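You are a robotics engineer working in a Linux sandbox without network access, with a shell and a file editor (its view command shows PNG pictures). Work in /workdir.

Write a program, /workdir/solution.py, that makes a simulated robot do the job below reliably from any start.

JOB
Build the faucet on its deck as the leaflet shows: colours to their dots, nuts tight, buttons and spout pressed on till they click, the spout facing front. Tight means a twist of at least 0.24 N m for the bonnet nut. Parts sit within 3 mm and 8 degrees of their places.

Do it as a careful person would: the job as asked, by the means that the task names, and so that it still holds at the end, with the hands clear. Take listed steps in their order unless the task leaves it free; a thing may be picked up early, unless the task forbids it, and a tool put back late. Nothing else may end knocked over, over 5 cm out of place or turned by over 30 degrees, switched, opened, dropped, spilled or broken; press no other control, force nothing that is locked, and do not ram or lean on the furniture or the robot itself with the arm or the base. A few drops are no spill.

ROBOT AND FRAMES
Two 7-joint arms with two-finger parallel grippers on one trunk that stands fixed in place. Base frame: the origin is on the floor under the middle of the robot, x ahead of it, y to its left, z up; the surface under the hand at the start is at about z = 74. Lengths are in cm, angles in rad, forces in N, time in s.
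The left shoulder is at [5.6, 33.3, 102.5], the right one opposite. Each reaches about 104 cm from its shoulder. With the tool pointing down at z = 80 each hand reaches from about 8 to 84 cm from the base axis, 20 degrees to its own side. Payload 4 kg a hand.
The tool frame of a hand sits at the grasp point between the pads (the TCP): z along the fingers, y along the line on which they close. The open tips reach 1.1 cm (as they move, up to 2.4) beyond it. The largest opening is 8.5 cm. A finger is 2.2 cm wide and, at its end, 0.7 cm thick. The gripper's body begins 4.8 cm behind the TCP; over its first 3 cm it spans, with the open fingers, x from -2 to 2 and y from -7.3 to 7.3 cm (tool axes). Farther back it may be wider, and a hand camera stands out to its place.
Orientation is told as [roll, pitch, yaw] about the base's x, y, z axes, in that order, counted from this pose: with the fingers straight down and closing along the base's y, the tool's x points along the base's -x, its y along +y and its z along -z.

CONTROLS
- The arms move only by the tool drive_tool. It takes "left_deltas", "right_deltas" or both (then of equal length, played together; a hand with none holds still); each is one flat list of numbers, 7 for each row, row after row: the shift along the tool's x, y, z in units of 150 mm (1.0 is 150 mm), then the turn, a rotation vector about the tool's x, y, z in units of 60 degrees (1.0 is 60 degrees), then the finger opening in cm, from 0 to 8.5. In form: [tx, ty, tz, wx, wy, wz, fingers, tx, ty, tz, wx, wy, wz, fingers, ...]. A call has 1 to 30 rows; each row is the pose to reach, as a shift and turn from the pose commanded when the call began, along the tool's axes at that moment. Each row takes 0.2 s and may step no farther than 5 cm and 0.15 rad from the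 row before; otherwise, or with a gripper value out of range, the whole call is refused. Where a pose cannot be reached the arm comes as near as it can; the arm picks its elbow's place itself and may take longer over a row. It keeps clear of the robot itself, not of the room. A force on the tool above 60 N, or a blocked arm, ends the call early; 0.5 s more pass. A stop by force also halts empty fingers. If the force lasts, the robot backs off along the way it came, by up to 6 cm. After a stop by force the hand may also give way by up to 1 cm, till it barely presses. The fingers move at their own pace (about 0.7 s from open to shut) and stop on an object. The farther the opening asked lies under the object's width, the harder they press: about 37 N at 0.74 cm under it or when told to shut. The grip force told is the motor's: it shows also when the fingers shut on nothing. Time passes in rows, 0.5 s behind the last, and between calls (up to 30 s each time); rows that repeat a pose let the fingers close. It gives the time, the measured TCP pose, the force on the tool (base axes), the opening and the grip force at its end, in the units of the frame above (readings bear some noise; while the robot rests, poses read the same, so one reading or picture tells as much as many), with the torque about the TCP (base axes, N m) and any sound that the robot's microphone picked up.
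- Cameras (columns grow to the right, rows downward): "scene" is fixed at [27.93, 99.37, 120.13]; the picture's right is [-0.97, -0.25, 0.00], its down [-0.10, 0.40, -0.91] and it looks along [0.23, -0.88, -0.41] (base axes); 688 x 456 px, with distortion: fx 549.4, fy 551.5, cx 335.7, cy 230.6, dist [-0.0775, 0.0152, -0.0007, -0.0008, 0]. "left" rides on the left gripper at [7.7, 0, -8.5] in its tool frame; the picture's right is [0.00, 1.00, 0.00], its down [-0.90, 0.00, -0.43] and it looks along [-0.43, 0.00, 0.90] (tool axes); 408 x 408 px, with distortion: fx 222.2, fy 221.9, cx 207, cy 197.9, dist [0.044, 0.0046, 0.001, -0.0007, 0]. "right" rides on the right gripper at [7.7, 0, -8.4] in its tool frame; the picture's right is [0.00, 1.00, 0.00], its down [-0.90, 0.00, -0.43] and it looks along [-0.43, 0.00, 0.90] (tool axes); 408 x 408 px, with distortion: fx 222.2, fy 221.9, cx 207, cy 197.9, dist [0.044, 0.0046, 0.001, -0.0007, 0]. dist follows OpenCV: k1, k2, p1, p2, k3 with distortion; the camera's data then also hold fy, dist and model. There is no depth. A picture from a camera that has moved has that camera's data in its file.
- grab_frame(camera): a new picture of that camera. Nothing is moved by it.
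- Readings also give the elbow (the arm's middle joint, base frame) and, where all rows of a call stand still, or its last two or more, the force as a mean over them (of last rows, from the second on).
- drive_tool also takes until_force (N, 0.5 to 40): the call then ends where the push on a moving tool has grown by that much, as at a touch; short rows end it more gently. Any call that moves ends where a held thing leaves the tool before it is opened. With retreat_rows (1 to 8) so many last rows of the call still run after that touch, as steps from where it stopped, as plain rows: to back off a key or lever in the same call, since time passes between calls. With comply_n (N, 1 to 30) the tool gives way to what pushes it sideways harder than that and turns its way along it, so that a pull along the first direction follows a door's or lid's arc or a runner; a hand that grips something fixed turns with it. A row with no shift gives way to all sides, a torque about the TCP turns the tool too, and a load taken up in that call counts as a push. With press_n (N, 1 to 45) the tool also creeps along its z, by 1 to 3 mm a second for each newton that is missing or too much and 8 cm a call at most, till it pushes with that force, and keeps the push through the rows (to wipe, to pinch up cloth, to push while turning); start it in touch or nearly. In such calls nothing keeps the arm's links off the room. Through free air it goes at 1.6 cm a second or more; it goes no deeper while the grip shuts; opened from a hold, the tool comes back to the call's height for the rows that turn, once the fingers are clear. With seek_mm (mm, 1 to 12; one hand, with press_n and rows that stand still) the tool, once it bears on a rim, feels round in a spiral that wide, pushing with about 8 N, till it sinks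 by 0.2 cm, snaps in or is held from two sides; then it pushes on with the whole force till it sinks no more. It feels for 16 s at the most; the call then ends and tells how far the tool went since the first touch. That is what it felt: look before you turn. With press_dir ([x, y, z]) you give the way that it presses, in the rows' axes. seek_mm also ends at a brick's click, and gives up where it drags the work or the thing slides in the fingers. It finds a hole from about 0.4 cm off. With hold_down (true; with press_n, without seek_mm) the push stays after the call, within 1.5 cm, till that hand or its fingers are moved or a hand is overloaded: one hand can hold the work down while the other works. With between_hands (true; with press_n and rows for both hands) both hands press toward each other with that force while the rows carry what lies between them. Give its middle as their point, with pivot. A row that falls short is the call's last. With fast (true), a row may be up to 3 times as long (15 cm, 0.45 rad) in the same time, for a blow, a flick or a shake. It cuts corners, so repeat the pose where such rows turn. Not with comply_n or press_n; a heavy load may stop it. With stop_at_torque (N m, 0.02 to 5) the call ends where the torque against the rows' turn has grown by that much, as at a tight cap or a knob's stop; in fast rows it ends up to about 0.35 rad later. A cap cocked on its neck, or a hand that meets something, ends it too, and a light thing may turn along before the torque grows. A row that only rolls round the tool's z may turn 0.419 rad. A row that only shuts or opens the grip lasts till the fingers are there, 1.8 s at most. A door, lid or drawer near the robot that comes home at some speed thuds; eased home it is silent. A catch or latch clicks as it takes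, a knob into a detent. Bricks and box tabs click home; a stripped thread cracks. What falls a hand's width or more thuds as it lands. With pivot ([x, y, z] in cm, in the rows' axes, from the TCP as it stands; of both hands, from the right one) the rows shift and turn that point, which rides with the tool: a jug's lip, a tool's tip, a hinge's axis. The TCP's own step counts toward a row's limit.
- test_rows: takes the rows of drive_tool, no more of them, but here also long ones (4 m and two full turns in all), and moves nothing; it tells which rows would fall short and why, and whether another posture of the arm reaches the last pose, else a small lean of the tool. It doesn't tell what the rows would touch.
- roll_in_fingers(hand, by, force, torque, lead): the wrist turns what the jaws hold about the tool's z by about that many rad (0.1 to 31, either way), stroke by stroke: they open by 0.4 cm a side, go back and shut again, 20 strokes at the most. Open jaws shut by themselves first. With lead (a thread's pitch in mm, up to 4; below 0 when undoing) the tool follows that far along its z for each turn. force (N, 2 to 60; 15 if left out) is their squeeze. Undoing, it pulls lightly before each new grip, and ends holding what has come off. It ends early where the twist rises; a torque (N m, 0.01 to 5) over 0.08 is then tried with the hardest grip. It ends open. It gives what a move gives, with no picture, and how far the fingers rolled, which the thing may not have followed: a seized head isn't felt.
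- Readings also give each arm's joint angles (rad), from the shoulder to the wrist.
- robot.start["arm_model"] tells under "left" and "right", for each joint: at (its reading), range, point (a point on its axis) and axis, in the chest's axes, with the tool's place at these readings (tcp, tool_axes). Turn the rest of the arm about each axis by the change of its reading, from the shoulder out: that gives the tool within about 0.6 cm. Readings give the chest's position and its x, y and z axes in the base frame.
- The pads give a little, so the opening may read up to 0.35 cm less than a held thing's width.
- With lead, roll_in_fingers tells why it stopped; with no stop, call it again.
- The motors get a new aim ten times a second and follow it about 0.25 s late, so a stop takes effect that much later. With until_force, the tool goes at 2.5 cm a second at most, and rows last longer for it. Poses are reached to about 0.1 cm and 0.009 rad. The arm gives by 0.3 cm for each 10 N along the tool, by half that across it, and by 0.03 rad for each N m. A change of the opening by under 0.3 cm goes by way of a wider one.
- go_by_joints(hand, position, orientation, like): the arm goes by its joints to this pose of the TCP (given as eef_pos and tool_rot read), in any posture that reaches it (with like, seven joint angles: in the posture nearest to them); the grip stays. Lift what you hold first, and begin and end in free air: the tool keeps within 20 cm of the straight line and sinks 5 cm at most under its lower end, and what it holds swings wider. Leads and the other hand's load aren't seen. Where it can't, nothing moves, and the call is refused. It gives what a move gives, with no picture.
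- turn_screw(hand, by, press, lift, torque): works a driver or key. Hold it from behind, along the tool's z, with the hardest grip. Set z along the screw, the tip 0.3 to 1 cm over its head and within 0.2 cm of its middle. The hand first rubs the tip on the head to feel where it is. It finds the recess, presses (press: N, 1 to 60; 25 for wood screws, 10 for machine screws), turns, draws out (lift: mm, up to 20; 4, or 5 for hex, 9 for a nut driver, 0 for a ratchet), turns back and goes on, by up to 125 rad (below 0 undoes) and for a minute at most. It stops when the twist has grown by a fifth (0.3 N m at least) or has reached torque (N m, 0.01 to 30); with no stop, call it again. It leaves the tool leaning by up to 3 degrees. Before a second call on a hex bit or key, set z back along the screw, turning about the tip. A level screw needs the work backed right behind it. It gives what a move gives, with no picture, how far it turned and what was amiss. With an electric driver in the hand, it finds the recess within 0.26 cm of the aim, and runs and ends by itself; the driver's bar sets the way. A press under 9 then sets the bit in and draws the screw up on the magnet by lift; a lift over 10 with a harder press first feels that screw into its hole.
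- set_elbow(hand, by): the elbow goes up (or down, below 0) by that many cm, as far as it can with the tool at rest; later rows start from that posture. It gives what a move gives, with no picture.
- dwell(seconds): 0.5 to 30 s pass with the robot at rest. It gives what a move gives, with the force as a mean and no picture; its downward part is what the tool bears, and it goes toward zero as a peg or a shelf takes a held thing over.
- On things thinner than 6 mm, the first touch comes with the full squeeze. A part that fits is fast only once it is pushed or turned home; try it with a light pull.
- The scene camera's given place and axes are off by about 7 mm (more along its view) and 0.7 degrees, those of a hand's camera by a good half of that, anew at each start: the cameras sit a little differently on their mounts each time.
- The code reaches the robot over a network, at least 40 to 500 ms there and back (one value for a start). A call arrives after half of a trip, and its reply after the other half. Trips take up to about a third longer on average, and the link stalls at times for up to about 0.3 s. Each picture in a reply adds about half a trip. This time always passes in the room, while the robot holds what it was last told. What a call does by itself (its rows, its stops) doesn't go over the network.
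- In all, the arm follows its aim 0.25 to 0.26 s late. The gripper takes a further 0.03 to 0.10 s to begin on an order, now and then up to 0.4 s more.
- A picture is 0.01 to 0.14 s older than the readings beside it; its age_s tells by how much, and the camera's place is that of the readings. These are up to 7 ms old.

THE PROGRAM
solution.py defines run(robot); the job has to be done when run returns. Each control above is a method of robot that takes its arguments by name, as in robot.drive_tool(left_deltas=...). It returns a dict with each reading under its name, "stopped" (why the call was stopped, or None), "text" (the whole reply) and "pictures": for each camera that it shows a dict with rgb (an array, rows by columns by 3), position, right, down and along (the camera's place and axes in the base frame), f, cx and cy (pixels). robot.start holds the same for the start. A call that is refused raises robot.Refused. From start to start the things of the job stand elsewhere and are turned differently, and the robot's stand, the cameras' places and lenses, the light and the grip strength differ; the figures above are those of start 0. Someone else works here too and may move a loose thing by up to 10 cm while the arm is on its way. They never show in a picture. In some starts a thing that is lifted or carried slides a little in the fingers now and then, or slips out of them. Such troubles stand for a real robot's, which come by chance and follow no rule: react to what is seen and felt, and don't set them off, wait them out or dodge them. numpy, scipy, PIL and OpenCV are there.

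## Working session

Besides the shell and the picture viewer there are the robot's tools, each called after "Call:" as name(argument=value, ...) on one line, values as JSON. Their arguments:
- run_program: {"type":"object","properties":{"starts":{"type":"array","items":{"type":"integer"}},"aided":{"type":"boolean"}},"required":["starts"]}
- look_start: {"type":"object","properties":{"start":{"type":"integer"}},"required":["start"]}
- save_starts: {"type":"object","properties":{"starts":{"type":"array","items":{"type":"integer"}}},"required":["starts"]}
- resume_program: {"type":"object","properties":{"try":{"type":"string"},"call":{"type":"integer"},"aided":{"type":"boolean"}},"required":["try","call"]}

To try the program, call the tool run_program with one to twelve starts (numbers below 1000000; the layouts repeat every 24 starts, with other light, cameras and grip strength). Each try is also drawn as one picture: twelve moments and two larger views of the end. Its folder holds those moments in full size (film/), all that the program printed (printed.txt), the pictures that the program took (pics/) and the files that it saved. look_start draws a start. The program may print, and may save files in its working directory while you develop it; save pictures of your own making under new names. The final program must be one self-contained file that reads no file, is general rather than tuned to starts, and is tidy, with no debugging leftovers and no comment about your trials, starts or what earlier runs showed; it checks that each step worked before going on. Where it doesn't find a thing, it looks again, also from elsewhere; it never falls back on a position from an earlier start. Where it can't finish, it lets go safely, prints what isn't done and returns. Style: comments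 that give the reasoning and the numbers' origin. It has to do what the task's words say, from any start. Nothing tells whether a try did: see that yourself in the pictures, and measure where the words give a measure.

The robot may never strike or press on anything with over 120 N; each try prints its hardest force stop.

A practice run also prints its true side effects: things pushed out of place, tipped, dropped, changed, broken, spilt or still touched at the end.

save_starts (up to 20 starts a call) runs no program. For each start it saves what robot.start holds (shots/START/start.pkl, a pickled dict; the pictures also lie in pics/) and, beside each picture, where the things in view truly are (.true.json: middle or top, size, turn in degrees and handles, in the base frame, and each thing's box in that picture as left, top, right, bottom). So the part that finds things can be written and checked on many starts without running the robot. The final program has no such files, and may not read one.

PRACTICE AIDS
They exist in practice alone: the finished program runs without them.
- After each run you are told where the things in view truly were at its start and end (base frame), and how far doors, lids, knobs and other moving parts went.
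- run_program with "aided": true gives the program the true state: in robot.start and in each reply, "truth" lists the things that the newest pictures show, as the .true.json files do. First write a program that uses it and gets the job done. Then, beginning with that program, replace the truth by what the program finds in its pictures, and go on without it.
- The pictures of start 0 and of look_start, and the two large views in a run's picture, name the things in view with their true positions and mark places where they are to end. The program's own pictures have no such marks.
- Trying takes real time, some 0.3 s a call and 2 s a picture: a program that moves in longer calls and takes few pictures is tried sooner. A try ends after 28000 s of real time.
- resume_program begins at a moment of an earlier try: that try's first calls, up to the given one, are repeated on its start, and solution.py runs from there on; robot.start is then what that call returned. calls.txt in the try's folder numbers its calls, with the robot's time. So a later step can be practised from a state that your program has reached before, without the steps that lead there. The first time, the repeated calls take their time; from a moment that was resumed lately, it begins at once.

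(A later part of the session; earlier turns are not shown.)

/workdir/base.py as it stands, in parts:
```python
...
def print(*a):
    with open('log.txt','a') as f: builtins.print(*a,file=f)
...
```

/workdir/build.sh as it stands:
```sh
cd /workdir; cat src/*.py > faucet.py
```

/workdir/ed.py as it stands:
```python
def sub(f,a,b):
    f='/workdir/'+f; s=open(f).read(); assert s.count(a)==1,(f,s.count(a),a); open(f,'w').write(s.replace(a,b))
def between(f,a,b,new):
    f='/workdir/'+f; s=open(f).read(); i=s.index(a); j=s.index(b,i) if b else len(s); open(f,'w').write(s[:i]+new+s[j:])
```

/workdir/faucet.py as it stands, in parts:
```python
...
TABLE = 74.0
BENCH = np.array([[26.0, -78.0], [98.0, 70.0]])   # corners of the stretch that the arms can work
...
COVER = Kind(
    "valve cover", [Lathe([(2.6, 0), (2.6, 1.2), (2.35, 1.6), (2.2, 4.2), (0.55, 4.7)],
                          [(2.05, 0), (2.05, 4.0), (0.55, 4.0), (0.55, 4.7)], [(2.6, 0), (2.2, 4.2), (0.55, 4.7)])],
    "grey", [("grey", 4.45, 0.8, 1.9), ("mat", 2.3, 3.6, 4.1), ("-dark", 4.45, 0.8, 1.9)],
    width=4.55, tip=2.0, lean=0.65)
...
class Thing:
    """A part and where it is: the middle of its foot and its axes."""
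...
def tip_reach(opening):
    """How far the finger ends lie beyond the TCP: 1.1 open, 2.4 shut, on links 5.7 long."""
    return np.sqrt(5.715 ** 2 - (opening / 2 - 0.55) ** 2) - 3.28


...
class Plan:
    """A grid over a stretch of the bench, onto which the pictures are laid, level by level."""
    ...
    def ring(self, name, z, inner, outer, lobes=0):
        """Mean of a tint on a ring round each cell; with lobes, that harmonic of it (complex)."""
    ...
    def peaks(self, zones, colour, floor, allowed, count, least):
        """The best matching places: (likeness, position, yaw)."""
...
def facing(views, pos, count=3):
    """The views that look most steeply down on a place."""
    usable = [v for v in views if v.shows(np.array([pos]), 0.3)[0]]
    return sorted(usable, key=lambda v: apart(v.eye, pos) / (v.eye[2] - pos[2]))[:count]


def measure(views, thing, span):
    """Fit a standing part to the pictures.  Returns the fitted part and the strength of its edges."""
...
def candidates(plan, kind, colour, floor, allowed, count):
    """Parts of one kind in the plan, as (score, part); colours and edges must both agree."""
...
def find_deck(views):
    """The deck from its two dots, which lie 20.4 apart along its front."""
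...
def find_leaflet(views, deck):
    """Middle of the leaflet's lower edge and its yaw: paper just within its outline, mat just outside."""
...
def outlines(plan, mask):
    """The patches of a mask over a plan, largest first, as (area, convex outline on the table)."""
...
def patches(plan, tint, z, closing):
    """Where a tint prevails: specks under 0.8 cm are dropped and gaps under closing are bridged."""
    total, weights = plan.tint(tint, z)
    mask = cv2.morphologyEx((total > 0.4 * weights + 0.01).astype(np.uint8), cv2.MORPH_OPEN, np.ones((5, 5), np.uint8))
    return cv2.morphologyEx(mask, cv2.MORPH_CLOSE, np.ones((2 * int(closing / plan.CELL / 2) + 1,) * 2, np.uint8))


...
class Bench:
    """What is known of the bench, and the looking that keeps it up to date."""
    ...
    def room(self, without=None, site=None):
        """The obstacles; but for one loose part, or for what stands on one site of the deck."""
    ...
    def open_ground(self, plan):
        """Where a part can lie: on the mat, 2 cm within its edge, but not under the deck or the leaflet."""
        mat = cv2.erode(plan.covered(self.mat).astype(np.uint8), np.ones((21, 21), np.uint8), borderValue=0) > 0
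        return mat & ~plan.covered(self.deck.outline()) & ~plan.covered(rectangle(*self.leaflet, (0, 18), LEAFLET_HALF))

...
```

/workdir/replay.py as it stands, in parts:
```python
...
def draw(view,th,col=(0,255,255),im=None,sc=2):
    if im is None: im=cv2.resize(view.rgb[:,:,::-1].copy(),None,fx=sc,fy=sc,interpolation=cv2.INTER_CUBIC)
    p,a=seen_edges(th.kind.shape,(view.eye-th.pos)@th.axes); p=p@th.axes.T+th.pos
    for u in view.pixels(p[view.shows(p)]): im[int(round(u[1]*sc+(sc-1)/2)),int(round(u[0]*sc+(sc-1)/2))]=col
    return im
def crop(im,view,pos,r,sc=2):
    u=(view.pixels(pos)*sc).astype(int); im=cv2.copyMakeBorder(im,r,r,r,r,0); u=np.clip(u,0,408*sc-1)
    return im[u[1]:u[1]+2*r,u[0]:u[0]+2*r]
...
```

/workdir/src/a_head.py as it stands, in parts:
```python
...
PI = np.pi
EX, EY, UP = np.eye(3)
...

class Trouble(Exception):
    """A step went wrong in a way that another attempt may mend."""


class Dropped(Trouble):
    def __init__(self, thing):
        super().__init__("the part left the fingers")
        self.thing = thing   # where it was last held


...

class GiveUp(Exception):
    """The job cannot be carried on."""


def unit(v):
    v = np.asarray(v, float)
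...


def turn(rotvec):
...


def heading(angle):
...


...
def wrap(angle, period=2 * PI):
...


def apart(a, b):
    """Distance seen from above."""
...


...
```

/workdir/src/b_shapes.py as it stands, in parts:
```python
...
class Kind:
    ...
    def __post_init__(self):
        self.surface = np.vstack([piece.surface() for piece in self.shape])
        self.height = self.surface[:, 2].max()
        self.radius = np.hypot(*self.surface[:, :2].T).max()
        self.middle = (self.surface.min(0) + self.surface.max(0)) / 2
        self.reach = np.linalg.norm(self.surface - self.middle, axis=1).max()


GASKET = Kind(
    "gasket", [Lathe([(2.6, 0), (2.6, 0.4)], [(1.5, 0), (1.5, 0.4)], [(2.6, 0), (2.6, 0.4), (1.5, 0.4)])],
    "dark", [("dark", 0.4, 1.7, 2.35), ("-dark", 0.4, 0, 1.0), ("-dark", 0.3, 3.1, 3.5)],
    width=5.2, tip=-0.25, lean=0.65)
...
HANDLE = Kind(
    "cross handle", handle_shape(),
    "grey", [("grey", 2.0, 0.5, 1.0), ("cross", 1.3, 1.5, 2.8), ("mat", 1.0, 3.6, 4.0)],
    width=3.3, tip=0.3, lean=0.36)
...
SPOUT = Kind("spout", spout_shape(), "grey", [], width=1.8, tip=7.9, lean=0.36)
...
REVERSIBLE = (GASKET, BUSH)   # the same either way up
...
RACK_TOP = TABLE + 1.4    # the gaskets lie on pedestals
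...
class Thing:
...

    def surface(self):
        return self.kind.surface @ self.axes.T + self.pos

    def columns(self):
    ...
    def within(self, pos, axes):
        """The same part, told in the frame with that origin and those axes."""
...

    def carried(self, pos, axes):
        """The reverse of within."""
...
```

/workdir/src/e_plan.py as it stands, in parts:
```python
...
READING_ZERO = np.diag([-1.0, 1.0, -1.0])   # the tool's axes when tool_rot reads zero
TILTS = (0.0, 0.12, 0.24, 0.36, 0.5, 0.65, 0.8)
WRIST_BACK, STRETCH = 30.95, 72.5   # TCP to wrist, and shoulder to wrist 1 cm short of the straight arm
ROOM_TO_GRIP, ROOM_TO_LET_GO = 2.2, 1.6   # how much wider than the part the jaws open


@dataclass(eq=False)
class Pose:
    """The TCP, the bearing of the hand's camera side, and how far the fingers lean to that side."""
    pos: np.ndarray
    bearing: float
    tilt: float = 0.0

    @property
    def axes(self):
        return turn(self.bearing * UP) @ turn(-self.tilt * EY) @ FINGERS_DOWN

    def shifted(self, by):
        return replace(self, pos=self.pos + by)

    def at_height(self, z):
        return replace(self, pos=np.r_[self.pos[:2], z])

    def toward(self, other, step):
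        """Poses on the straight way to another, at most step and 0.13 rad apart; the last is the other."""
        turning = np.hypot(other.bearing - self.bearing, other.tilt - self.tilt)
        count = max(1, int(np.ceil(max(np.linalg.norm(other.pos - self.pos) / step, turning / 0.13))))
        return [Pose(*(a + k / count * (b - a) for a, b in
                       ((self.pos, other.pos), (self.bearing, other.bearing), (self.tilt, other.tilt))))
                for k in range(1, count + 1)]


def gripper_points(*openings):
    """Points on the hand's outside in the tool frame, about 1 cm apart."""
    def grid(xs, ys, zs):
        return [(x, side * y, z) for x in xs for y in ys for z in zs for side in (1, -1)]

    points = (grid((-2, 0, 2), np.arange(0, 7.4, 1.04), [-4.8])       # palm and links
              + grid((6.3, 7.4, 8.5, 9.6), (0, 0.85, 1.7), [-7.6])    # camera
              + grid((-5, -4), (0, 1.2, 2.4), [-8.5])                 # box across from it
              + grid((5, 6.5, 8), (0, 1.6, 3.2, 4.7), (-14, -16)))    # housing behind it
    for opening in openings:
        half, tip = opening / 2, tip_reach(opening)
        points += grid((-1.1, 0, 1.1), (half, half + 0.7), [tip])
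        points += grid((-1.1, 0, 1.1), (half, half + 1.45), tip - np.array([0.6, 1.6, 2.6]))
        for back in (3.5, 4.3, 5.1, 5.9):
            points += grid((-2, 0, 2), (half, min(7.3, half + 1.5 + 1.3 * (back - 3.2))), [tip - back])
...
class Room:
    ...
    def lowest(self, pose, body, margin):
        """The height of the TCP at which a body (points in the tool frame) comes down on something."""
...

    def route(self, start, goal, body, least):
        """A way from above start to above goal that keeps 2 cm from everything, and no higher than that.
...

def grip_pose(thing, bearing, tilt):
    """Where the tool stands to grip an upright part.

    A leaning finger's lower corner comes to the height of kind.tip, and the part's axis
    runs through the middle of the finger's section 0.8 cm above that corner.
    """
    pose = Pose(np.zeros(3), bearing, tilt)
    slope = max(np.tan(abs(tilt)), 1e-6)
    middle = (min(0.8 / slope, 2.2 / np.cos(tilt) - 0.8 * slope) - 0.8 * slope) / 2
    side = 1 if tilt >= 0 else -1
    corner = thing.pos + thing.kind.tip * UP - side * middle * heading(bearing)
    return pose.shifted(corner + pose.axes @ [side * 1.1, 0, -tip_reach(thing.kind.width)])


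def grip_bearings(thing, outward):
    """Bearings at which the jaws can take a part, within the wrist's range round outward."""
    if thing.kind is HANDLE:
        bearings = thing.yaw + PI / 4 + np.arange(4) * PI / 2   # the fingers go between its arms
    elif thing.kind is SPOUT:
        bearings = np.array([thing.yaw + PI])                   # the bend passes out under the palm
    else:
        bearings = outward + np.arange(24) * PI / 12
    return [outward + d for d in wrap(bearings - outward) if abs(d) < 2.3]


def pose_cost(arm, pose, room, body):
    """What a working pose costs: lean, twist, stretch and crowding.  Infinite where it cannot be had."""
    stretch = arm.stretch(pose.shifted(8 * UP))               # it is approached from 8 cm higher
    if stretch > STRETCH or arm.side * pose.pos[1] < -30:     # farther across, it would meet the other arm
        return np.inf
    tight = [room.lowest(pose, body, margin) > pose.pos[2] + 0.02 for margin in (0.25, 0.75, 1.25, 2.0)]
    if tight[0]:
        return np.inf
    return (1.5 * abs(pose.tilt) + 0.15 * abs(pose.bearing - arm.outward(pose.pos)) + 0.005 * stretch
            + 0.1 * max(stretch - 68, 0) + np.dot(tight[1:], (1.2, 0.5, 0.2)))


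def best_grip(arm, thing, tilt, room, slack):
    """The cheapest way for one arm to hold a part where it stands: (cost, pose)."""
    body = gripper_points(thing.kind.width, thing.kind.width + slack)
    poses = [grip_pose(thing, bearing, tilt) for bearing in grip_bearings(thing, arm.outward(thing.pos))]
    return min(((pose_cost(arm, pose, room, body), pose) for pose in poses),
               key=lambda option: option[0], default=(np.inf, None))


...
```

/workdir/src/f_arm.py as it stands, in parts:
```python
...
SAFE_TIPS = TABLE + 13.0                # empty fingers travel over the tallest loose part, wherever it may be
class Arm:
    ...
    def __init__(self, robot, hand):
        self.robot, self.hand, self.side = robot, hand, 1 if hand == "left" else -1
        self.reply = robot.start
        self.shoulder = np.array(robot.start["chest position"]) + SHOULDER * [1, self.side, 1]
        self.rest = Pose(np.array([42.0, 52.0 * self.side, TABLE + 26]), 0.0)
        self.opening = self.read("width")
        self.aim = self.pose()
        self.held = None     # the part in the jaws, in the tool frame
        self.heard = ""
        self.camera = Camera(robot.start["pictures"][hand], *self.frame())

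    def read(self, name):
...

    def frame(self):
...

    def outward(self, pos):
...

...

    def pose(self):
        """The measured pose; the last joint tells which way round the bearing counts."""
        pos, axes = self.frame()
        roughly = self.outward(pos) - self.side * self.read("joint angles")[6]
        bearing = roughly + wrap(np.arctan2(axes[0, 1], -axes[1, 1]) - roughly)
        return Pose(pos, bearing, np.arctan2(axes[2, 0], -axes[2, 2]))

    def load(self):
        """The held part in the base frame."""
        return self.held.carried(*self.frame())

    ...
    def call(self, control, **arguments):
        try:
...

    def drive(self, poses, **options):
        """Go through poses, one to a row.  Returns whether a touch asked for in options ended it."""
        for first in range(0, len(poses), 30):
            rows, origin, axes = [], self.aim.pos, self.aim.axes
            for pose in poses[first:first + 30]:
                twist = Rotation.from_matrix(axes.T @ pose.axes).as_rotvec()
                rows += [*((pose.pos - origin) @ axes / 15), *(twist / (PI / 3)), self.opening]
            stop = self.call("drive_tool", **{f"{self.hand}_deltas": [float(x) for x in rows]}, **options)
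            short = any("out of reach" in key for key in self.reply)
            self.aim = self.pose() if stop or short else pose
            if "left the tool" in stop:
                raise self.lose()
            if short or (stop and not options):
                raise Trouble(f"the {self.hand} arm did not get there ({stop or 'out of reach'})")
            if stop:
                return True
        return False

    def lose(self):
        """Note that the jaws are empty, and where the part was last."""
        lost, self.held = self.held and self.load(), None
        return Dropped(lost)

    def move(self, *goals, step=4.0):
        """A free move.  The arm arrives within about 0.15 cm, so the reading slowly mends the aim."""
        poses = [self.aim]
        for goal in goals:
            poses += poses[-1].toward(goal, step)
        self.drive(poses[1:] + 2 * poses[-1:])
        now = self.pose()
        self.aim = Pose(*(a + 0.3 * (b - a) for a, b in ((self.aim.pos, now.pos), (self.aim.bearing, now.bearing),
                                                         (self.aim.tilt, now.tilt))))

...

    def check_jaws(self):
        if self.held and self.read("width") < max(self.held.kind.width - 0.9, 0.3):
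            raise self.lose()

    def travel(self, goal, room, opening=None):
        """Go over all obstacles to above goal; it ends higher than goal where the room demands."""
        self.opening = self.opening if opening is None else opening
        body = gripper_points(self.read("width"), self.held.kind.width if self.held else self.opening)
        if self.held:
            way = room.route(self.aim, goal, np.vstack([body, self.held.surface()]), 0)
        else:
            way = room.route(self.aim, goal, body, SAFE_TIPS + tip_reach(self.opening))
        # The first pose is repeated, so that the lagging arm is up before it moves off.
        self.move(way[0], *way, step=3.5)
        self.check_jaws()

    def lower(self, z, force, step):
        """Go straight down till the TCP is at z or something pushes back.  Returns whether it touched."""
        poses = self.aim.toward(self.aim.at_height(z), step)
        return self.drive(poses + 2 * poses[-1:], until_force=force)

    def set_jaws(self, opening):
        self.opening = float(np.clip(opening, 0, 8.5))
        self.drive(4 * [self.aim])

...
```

```bash
cd /workdir && cp -r src /tmp/src_before_rewrite && cp -r src src_old && python3 - <<'EOF'
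from ed import *
between('src/a_head.py','class Trouble(Exception):','class GiveUp(Exception):','''class Trouble(Exception):
    """A step went wrong in a way that another attempt may mend."""

    def __init__(self, message, astray=None):
        super().__init__(message)
        self.astray = astray   # a part that has to be looked for, at its last known place


''')
sub('src/b_shapes.py','''        self.reach = np.linalg.norm(self.surface - self.middle, axis=1).max()
''','''        self.reach = np.linalg.norm(self.surface - self.middle, axis=1).max()
        foot = self.surface[self.surface[:, 2] < 0.15]
        self.topples = np.arctan2(np.hypot(*foot[:, :2].T).max(), self.middle[2])   # the lean at which it falls over
''')
sub('src/b_shapes.py','''    def surface(self):
        return self.kind.surface @ self.axes.T + self.pos
''','''    @property
    def lean(self):
        return np.arccos(np.clip(self.axes[2, 2], -1, 1))

    def turned(self, rotvec, pivot):
        return replace(self, pos=pivot + turn(rotvec) @ (self.pos - pivot), axes=turn(rotvec) @ self.axes)

    def surface(self):
        return self.kind.surface @ self.axes.T + self.pos
''')

# ---- planning
between('src/e_plan.py','def grip_pose(thing, bearing, tilt):','def grip_bearings','''def hold_on(thing, tilt):
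    """What the jaws close on at an upright part, and the height of their ends over its foot."""
    if thing.kind is HANDLE and tilt > 0.4:
        return 2.2, 1.0             # leaning fingers do not fit between its arms; their corners take the hub
    if thing.kind is GASKET and abs(thing.pos[2] - RACK_TOP) > 0.4:
        return GASKET.width, 0.07   # off its pedestal, the fingers cannot end below it
    return thing.kind.width, thing.kind.tip


def grip_pose(thing, bearing, tilt):
    """Where the tool stands to grip an upright part.

    A leaning finger's lower corner comes to the height that hold_on gives, and the part's
    axis runs through the middle of the finger's section up to 0.8 cm above that corner.
    """
    pose, (width, tip) = Pose(np.zeros(3), bearing, tilt), hold_on(thing, tilt)
    slope, rise = max(np.tan(tilt), 1e-6), min(0.8, thing.kind.height - tip - 0.1)
    middle = (min(rise / slope, 2.2 / np.cos(tilt) - rise * slope) - rise * slope) / 2
    corner = thing.pos + tip * UP - middle * heading(bearing)
    return pose.shifted(corner + pose.axes @ [1.1, 0, -tip_reach(width)])


def in_range(bearings, outward):
    """Those bearings that the wrist can turn to, counted round outward."""
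    return [outward + d for d in wrap(np.array(bearings) - outward) if abs(d) < 2.3]


''')
between('src/e_plan.py','def grip_bearings','def best_grip','''def grip_bearings(thing, outward):
    """Bearings at which the jaws can take an upright part."""
    if thing.kind is HANDLE:
        return in_range(thing.yaw + PI / 4 + np.arange(4) * PI / 2, outward)   # the fingers go between its arms
    if thing.kind is SPOUT:
        return in_range([thing.yaw + PI], outward)                             # the bend passes out under the palm
    return in_range(outward + np.arange(24) * PI / 12, outward)


def pose_cost(arm, pose, room, body):
    """What a working pose costs: lean, twist, stretch, crowding and past trouble.  Infinite where it cannot be had."""
    stretch = arm.stretch(pose.shifted(8 * UP))   # it is approached from 8 cm higher
    if not FOLDED < stretch < STRETCH or arm.side * pose.pos[1] < -30:   # farther across is the other arm
        return np.inf
    if room.lowest(pose, body, 0.25) > pose.pos[2] + 0.02:
        return np.inf
    tight = [room.lowest(pose, body, margin) > pose.pos[2] + 0.02 for margin in (0.75, 1.25, 2.0)]
    return (1.5 * abs(pose.tilt) + 0.15 * abs(pose.bearing - arm.outward(pose.pos)) + 0.005 * stretch
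            + 0.1 * max(stretch - 68, 0) + np.dot(tight, (1.2, 0.5, 0.2)) + 0.6 * sum(map(pose.like, arm.balked)))


''')
sub('src/e_plan.py','''WRIST_BACK, STRETCH = 30.95, 72.5   # TCP to wrist, and shoulder to wrist 1 cm short of the straight arm
''','''WRIST_BACK = 30.95              # from the TCP to the wrist, by the arm's model
FOLDED, STRETCH = 28.0, 72.5    # from the shoulder to the wrist: the elbow's stop, and 1 cm short of the straight arm
''')
sub('src/e_plan.py','''    def toward(self, other, step):''','''    def like(self, other):
        return apart(self.pos, other.pos) < 8 and abs(self.bearing - other.bearing) < 0.2 and abs(self.tilt - other.tilt) < 0.15

    def toward(self, other, step):''')
between('src/e_plan.py','@dataclass\nclass Carry:',None,'''@dataclass
class Carry:
    """A planned move of a part by one arm, and the width at which the jaws should then stand."""
    cost: float
    arm: object
    take: Pose
    put: Pose
    width: float


def plan_carry(arms, thing, from_room, goal, to_room, most_tilt):
    """The cheapest move of an upright part; the lean stays the same, so the part stays upright."""
    plans = []
    for arm, tilt in itertools.product(arms, (t for t in TILTS if t <= most_tilt)):
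        take_cost, take = best_grip(arm, thing, tilt, from_room, ROOM_TO_GRIP)
        if take_cost < np.inf:
            put_cost, put = best_grip(arm, goal, tilt, to_room, ROOM_TO_LET_GO)
            if put_cost < np.inf:
                plans.append(Carry(take_cost + put_cost, arm, take, put, hold_on(thing, tilt)[0]))
    return min(plans, key=lambda plan: plan.cost, default=None)


def as_held(thing, pos, axes):
    """A part in the frame of the tool that has gripped it: the jaws square its axis and draw it to their middle."""
    held = thing.within(pos, axes)
    axis = held.axes[:, 2]
    held = held.turned(np.cross(axis, unit(axis * [1, 0, 1])), held.pos + (held.kind.tip + 0.5) * axis)
    held.pos[1] = 0
    return held


def upright_tilt(held):
    """The lean of the tool in which a held part is upright."""
    return np.arctan2(held.axes[0, 2], -held.axes[2, 2])


def holding_pose(held, pos, bearing):
    """The pose in which a held part is upright with its foot at pos."""
    pose = Pose(np.zeros(3), bearing, upright_tilt(held))
    return pose.shifted(pos - pose.axes @ held.pos)


# A fallen part is stood up by taking it with the tool leaning one way and setting it down leaning the
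# other.  At these limits the camera, or the box across from it, is about level with the finger ends.
LEANS = np.linspace(-0.55, 1.15, 18)


def putting_tilt(held):
    """The lean in which to set a held part down, how far it then is from upright, and whether it will stand."""
    upright = upright_tilt(held)
    tilt = np.clip(upright, LEANS[0], LEANS[-1])
    stands = abs(upright - tilt) < 0.45 * held.kind.topples
    if not stands:   # it is laid on its side, for the next move to stand up
        tilt = np.clip(upright - np.sign(upright - tilt) * 1.45, LEANS[0], LEANS[-1])
    return tilt, abs(upright - tilt), stands


def best_put(arm, held, room, spots):
    """The cheapest way to set a held part down on one of the spots: (cost, pose)."""
    tilt, _, stands = putting_tilt(held)
    body = gripper_points(held.kind.width, held.kind.width + ROOM_TO_LET_GO)
    options = [(np.inf, None)]
    for (rank, spot), twist in itertools.product(enumerate(spots), np.linspace(-2.2, 2.2, 9)):
        pose = Pose(np.zeros(3), arm.outward(spot) + twist, tilt)
        part = held.carried(pose.pos, pose.axes)
        pose = pose.shifted(spot - np.r_[(part.pos if stands else part.middle)[:2], part.surface()[:, 2].min()])
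        # Should the hand touch the bench first, a fall of 0.7 cm does no harm.
        cost = pose_cost(arm, pose.shifted(0.7 * UP), room, body) + 0.003 * rank
        if not stands:   # the next grip leans back from its top, so that has to point away and be near
            cost += 0.1 * max(apart(spot, arm.shoulder) - 54, 0) - part.axes[:, 2] @ heading(arm.outward(spot))
        options.append((cost, pose))
    return min(options, key=lambda option: option[0])


def fallen_grips(arm, thing, room):
    """The ways in which the jaws can take a fallen part across its axis: (cost, pose)."""
    kind, axis = thing.kind, thing.axes[:, 2]
    hold, body = thing.pos + (kind.tip + 0.5) * axis, gripper_points(kind.width, kind.width + ROOM_TO_GRIP)
    bearings = (grip_bearings(thing, arm.outward(hold)) if kind is HANDLE else
                in_range(np.arctan2(axis[1], axis[0]) + np.arange(12) * PI / 6, arm.outward(hold)))
    for bearing, tilt in itertools.product(bearings, LEANS):
        askew = abs(axis @ heading(bearing + PI / 2))
        # The pads should cover the hold well; where the ground is in the way, an edge of them has to do.
        for depth, aside in itertools.product((1.2, 0.7, 0.3), (0, 0.35, -0.35, 0.7, -0.7)) if askew < 0.45 else []:
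            pose = Pose(hold, bearing, tilt)
            pose = pose.shifted(pose.axes @ [aside, 0, depth - tip_reach(kind.width)])
            cost = pose_cost(arm, pose.shifted(-0.05 * UP), room, body)
            if cost < np.inf and thing.within(pose.pos, pose.axes).surface()[:, 2].min() > -4.3:   # clear of the palm
                yield cost + 4 * askew + abs(aside) + 1.2 - depth, pose
                break


def plan_righting(arms, thing, room, spots_for):
    """A move that stands a fallen part up, or else lays it so that the next move can."""
    takes = []
    flips = [thing.turned(PI * thing.axes[:, 0], thing.middle)] if thing.kind in REVERSIBLE else []
    for arm, part in itertools.product(arms, [thing] + flips):
        for cost, take in fallen_grips(arm, part, room):
            held = as_held(part, take.pos, take.axes)
            tilt, left, stands = putting_tilt(held)
            if left < 1.65:
                takes.append((cost + 1.5 * abs(tilt) + (2 * left / part.kind.topples if stands else 8), arm, take, held))
    for cost, arm, take, held in sorted(takes, key=lambda option: option[0])[:12]:
        put = best_put(arm, held, room, spots_for(held))[1]
        if put:
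            return Carry(cost, arm, take, put, thing.kind.width)
    return None
''')

# ---- arm
sub('src/f_arm.py','''        self.aim = self.pose()
        self.held = None     # the part in the jaws, in the tool frame
        self.heard = ""
''','''        self.aim = self.goal = self.pose(self.wrist_bearing())
        self.held = None     # the part in the jaws, in the tool frame
        self.balked = []     # goals that ended in trouble; the next plan shuns them
        self.heard = ""
''')
between('src/f_arm.py','    def pose(self):','    def load(self):','''    def wrist_bearing(self):
        """The bearing, roughly, from the last joint: it tells which way round the wrist is wound."""
        return self.outward(self.frame()[0]) - self.side * self.read("joint angles")[6]

    def pose(self, near=None):
        """The measured pose, its bearing counted within half a turn of near (or of the aim's)."""
        (pos, axes), near = self.frame(), self.aim.bearing if near is None else near
        return Pose(pos, near + wrap(np.arctan2(axes[0, 1], -axes[1, 1]) - near), np.arctan2(axes[2, 0], -axes[2, 2]))

''')
between('src/f_arm.py','    def drive(self, poses','    def move(self','''    def drive(self, poses, **options):
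        """Go through poses, one to a row.  Returns whether a touch asked for in options ended it."""
        for first in range(0, len(poses), 30):
            rows, origin, axes, some = [], self.aim.pos, self.aim.axes, poses[first:first + 30]
            for pose in some:
                twist = Rotation.from_matrix(axes.T @ pose.axes).as_rotvec()
                rows += [*((pose.pos - origin) @ axes / 15), *(twist / (PI / 3)), self.opening]
            stop = self.call("drive_tool", **{f"{self.hand}_deltas": [float(x) for x in rows]}, **options)
            short = any("out of reach" in key for key in self.reply)
            self.aim = self.pose((self.aim.bearing + some[-1].bearing) / 2) if stop or short else some[-1]
            if "left the tool" in stop:
                raise self.lose()
            if short or (stop and not options):
                raise Trouble(f"the {self.hand} arm did not get there ({stop or 'out of reach'})")
            if stop:
                return True
        return False

    def lose(self):
        """Note that the jaws are empty, and where the part was last."""
        lost, self.held = self.held and self.load(), None
        return Trouble("the part left the fingers", lost)

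''')
between('src/f_arm.py','    def check_jaws(self):','    def lower(self','''    def check_jaws(self):
        """Empty jaws reach the opening asked and so stop pressing, or they shut."""
        if self.held and (self.read("gripper_force") < 3 or self.read("width") < 0.3):
            raise self.lose()

    def travel(self, goal, room, opening=None):
        """Go over all obstacles to above goal; it ends higher than goal where the room demands."""
        self.goal, self.opening = goal, self.opening if opening is None else opening
        if self.held:
            sagging = self.held.surface() + [0, 0, 0.7]   # it may slide down in the jaws
            way = room.route(self.aim, goal, np.vstack([gripper_points(self.read("width")), sagging]), 0)
        else:
            body = gripper_points(self.read("width"), self.opening)
            way = room.route(self.aim, goal, body, SAFE_TIPS + tip_reach(self.opening))
        # The first pose is repeated, so that the lagging arm is up before it moves off.
        self.move(way[0], *way, step=3.5)
        self.check_jaws()

''')
between('src/f_arm.py','    def set_jaws(self',None,'''    def ease_off(self):
        """Aim at where the tool is, so that it stops pushing."""
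        self.drive(2 * [replace(self.aim, pos=self.pose().pos)])

    def set_jaws(self, opening):
        self.opening = float(np.clip(opening, 0, 8.5))
        self.drive(4 * [self.aim])

    def roll(self, **arguments):
        """Turn what the jaws stand round, stroke by stroke.  Returns whether its twist rose, and how far they rolled."""
        stop = self.call("roll_in_fingers", hand=self.hand, **arguments)
        self.aim, self.opening = self.pose(self.wrist_bearing()), self.read("width")
        return bool(stop), self.reply["fingers rolled"]

    def take_posture(self, pose):
        """Go by the joints to a pose, elbow up and the last joint in the middle of its range."""
        out = self.outward(pose.pos)
        like = [-self.side * out, 0.4, 0, 1.5, 0, 1.2, -self.side * (pose.bearing - out)]
        angles = Rotation.from_matrix(pose.axes @ READING_ZERO).as_euler("xyz")
        self.call("go_by_joints", hand=self.hand, position=pose.pos.tolist(), orientation=angles.tolist(),
                  like=[float(x) for x in like])
        self.aim = self.pose(pose.bearing)

    def park(self, room):
        """Out of the other arm's way.  Elbow and wrist wander from move to move; here they are set right."""
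        if np.linalg.norm(self.aim.pos - self.rest.pos) > 1:
            self.travel(self.rest, room)
        joints = self.read("joint angles")
        if abs(joints[2]) > 0.8 or abs(joints[4]) > 1.2:
            self.take_posture(self.rest)
''')
EOF
grep -h "^ *[0-9.]* #[0-9]*   \. drive" runs/015_start3[2458]/log.txt | python3 -c "
import sys,re,numpy as np
J=np.array([[float(x) for x in re.search(r' j \[(.*?)\]',l).group(1).split()] for l in sys.stdin])
print(J.min(0),J.max(0))"; grep -h "cover\|missing" runs/015_start26/log.txt | cut -c1-120 | head -20
```

```text
[-1.2 -0.  -1.   0.3 -0.5  0.3 -2. ] [0.9 1.3 0.5 2.3 0.8 1.6 1.6]
 101.9 #47 missing [('cartridge', 'blue', 1), ('valve cover', None, 2)]
 158.1 #66 stock valve cover 0.39 [47.25 26.02 74.  ] 0.0
 158.1 #66 missing [('valve cover', None, 1)]
 454.6 #153 plan valve cover at the left valve [47.25 26.02 74.  ] ('left', np.float64(0.53), Pose(pos=array([47.25, 26.
 458.8 #155 sight valve cover 2.5 0.34 [ 0.13 -0.02  0.  ] 0.0
 465.3 #158 grip valve cover 4.6 21.7 [-0.04 -0.07  0.05] -0.17 0.0
 465.3 #159 held gripped valve cover across -0.06 q 0.35 true [(array([ 0.05, -0.  , -0.05]), 0, -158.0)]
 471.8 #163 held above valve cover across -0.09 q 0.40 true [(array([-0.02, -0.  , -0.03]), 0, -176.0)]
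 478.9 #164 insert valve cover at the left valve True -0.03 [ 0.08 -0.1 ] 
 483.3 #168 after valve cover dz -0.42 q 0.36 [ 0.13 -0.11] q 0.39 true [(array([ 0.05, -0.12, -0.05]), 0, -176.0)]
 766.9 #240 PRINT valve cover at the right valve: the part is not in sight
 848.1 #282 stock valve cover 0.45 [75.24 18.64 74.  ] 0.0
 848.1 #282 missing []
 848.1 #282 plan valve cover at the right valve [75.24 18.64 74.  ] ('left', np.float64(1.26), Pose(pos=array([75.07, 18
 865.0 #285 sight valve cover 2.5 0.37 [0.17 0.01 0.  ] 0.0
 871.3 #288 grip valve cover 4.57 21.7 [-0.06  0.01 -0.01] -0.21 0.12
 871.3 #289 held gripped valve cover across -0.07 q 0.35 true [(array([-0.11, -0.01, -0.06]), 0, 131.0)]
 877.8 #292 held above valve cover across -0.10 q 0.37 true [(array([-0.11, -0.05, -0.03]), 0, 100.0)]
 884.9 #293 insert valve cover at the right valve True -0.02 [ 0.01 -0.02] 
 889.3 #297 after valve cover dz -0.04 q 0.40 [ 0.   -0.05] q 0.42 true [(array([-0.06,  0.08, -0.05]), 0, 99.0)]
```

```bash
cd /workdir && sh build.sh && cat > t_cov2.py <<'EOF'
from replay import *
V=load('runs/015_start26',66); S=V[:20]
print(len(V),[v.n for v in V])
p=np.array([75.3,18.65,74.])
plan=Plan(S,p-8,p+8)
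for z in COVER.zones:
    name,h,a,b=z; sh,kn=plan.ring(name.lstrip('-'),74+h,a,b); print(z,sh[40,40])
print(plan.peaks(COVER.zones,None,74,1,2,0.05))
big=Plan(S,*BENCH); print([(round(l,2),q[:2]) for l,q,_ in big.peaks(COVER.zones,None,74,1,14,0.05)])
th=Thing(COVER,None,p,np.eye(3)); F3=facing(S,p+4.7*UP); print(measure(F3,th,0.6)[1])
cv2.imwrite('v/a.png',np.hstack([crop(draw(v,th),v,p+2*UP,90) for v in facing(S,p+4.7*UP,4)]))
EOF
python3 t_cov2.py
```

```text
30 [4, 6, 8, 10, 12, 14, 16, 18, 20, 23, 25, 27, 29, 31, 33, 35, 37, 39, 41, 43, 45, 47, 50, 52, 54, 56, 60, 62, 64, 66]
('grey', 4.45, 0.8, 1.9) 0.9313019
('mat', 2.3, 3.6, 4.1) 0.9943578
('-dark', 4.45, 0.8, 1.9) 0.00037713107
[(0.9498308300971985, array([75.3 , 18.65, 74.  ]), 0.0), (0.8118609189987183, array([79.7 , 10.65, 74.  ]), 0.0)]
[(0.96, array([47.4, 26. ])), (0.95, array([ 97.8, -51.6])), (0.95, array([ 97.8, -55.2])), (0.95, array([ 97.8, -49. ])), (0.95, array([ 97.8, -61.4])), (0.95, array([75.2, 18.8])), (0.95, array([ 97.8, -57.8])), (0.94, array([ 97.8, -46.4])), (0.94, array([97.8, 33. ])), (0.94, array([97.8, 28.6])), (0.94, array([97.8, 37.2])), (0.94, array([97.8, 39.8])), (0.94, array([97.8, 43. ])), (0.93, array([ 97.8, -42.2]))]
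0.45455144853240237
```

```bash
cd /workdir && grep -h "leaflet\|calibration" runs/015_start26/log.txt | sed 's/array//g; s/np.float64//g' | cut -c1-200; cat >> t_cov2.py <<'EOF'
b=Bench.__new__(Bench); b.loose=[];b.mounted=[];b.pedestals=[]
b.deck=find_deck(S); b.mat=outlines(big, patches(big, "mat", TABLE, 1.0))[0][1]; L=find_leaflet(S,b.deck); print(L); b.leaflet=L[:2]
g=b.open_ground(big); print([(round(l,2),q[:2]) for l,q,_ in big.peaks(COVER.zones,None,74,g,14,0.05)]); print(b.mat)
EOF
python3 t_cov2.py | tail -n +8
```

```text
 101.9 #47 leaflet (([77.8 , -8.66, 74.  ]), (-0.016250000000000007)) fixtures [(([ 52., -45.]), ([ 57. , -31.8]), 76.4), (([ 55.6, -55.4]), ([ 66.6, -48.4]), 76.4), (([53. , 15.4]), ([57.2, 27.8]), 7
 158.1 #66 calibration 0.06341227628960552 Deck(pos=([57.46, -4.48, 77.4 ]), yaw=(6.760288426116674e-05), sides={'red': 1, 'blue': -1}) [([-0.14, -0.39,  0.7 , -0.01,  0.01,  0.01]), ([ 0.07, -0.37, -
 158.1 #66 leaflet (([77.77, -8.54, 74.  ]), (0.0)) fixtures [(([ 56.2, -55.4]), ([ 67. , -48.6]), 76.4), (([ 52.6, -45.2]), ([ 57.4, -31.8]), 76.4), (([52.6, 15.2]), ([57.2, 27.6]), 76.4), (([ 67.8, 
(array([77.65, -8.46, 74.  ]), np.float64(0.0), 0.8056151866912842)
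[(0.96, array([47.4, 26. ])), (0.95, array([75.2, 18.8])), (0.58, array([95.8, 42.6])), (0.58, array([95.8, 46.2])), (0.58, array([95.8, 40. ])), (0.57, array([95.8, 37. ])), (0.57, array([95.8, 33.4])), (0.57, array([95.8, 30.6])), (0.57, array([95.8, 26.4])), (0.57, array([ 86.6, -37.6])), (0.57, array([77.4, 10.2])), (0.56, array([ 79. , -29.2])), (0.56, array([79. , 12.2])), (0.56, array([ 95.8, -56. ]))]
[[ 26.   51.6  74. ]
 [ 38.8  53.   74. ]
 [ 40.   53.   74. ]
 [ 87.   52.   74. ]
 [ 97.8  51.6  74. ]
 [ 97.8 -68.4  74. ]
 [ 96.2 -68.6  74. ]
 [ 40.8 -68.6  74. ]
 [ 26.  -68.4  74. ]]
```

```bash
cd /workdir && grep -h "#66 " runs/015_start26/log.txt | grep "stock\|rej" | cut -c1-80 | tr '\n' ';'; echo; diff <(sed -n '/^COVER = /,/^HANDLE/p' faucet.py) <(git -C /workdir log 2>/dev/null | head -1) | head -3; cat >> t_cov2.py <<'EOF'
print('XX',[(round(s,2),t.pos[:2]) for s,t in candidates(big,COVER,None,TABLE,g,6)])
import pickle
for n in (4,23,43,47,66,282):
    d=pickle.load(open(f'runs/015_start26/p{n:04d}.pkl','rb')); print('XX',n,d['hand'],d['mat'])
EOF
python3 t_cov2.py | grep XX
```

```text
 158.1 #66 stock swivel bush 0.74 [ 70.81 -25.61  74.  ] 0.0; 158.1 #66 stock bonnet nut 0.72 [61.3  26.92 74.  ] 0.0; 158.1 #66 stock red index button 0.63 [69.23 33.54 74.  ] 0.0; 158.1 #66 stock bonnet nut 0.62 [64.86 17.04 74.  ] 0.0; 158.1 #66 stock gasket 0.61 [70.96 -6.26 75.4 ] 0.0; 158.1 #66 stock gasket 0.6 [70.86  2.56 75.4 ] 0.0; 158.1 #66 stock blue index button 0.57 [64.7  35.87 74.  ] 0.0; 158.1 #66 stock gasket 0.57 [ 71.13 -15.04  75.4 ] 0.0; 158.1 #66 stock side sprayer 0.52 [ 43.38 -11.3   74.  ] 0.0; 158.1 #66 stock spout flange 0.5 [ 44.58 -27.88  74.  ] 0.0; 158.1 #66 stock red cartridge 0.46 [67.85 22.09 74.  ] 0.0; 158.1 #66 stock cross handle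 0.44 [ 73.08 -39.48  74.  ] 0.54; 158.1 #66 stock sprayer collar 0.43 [ 63.57 -34.61  74.  ] 0.0; 158.1 #66 stock cross handle 0.42 [ 87.03 -37.62  74.  ] -0.3; 158.1 #66 stock valve cover 0.39 [47.25 26.02 74.  ] 0.0; 158.1 #66 stock blue cartridge 0.32 [51.12 36.61 74.  ] 0.0; 158.1 #66   rejected blue index button 0.27 [51.3  36.33 74.  ]; 158.1 #66   rejected red index button 0.26 [67.86 22.09 74.  ]; 158.1 #66   rejected bonnet nut 0.16 [ 71.29 -16.09  74.  ];
1,6d0
< COVER = Kind(
<     "valve cover", [Lathe([(2.6, 0), (2.6, 1.2), (2.35, 1.6), (2.2, 4.2), (0.55, 4.7)],
XX [(np.float64(0.39), array([47.25, 26.02])), (np.float64(0.43), array([75.24, 18.61])), (np.float64(0.04), array([95.09, 42.97])), (np.float64(0.03), array([95.09, 46.76])), (np.float64(0.03), array([95.99, 40.05])), (np.float64(0.03), array([95.97, 37.59]))]
XX 4 left [-0.09 -0.26  4.96]
XX 23 right [-0.12 -0.22  4.92]
XX 43 right [-0.12 -0.22  4.92]
XX 47 right [-0.12 -0.22  4.91]
XX 66 right [-0.12 -0.22  4.91]
XX 282 right [-0.12 -0.22  4.91]
```

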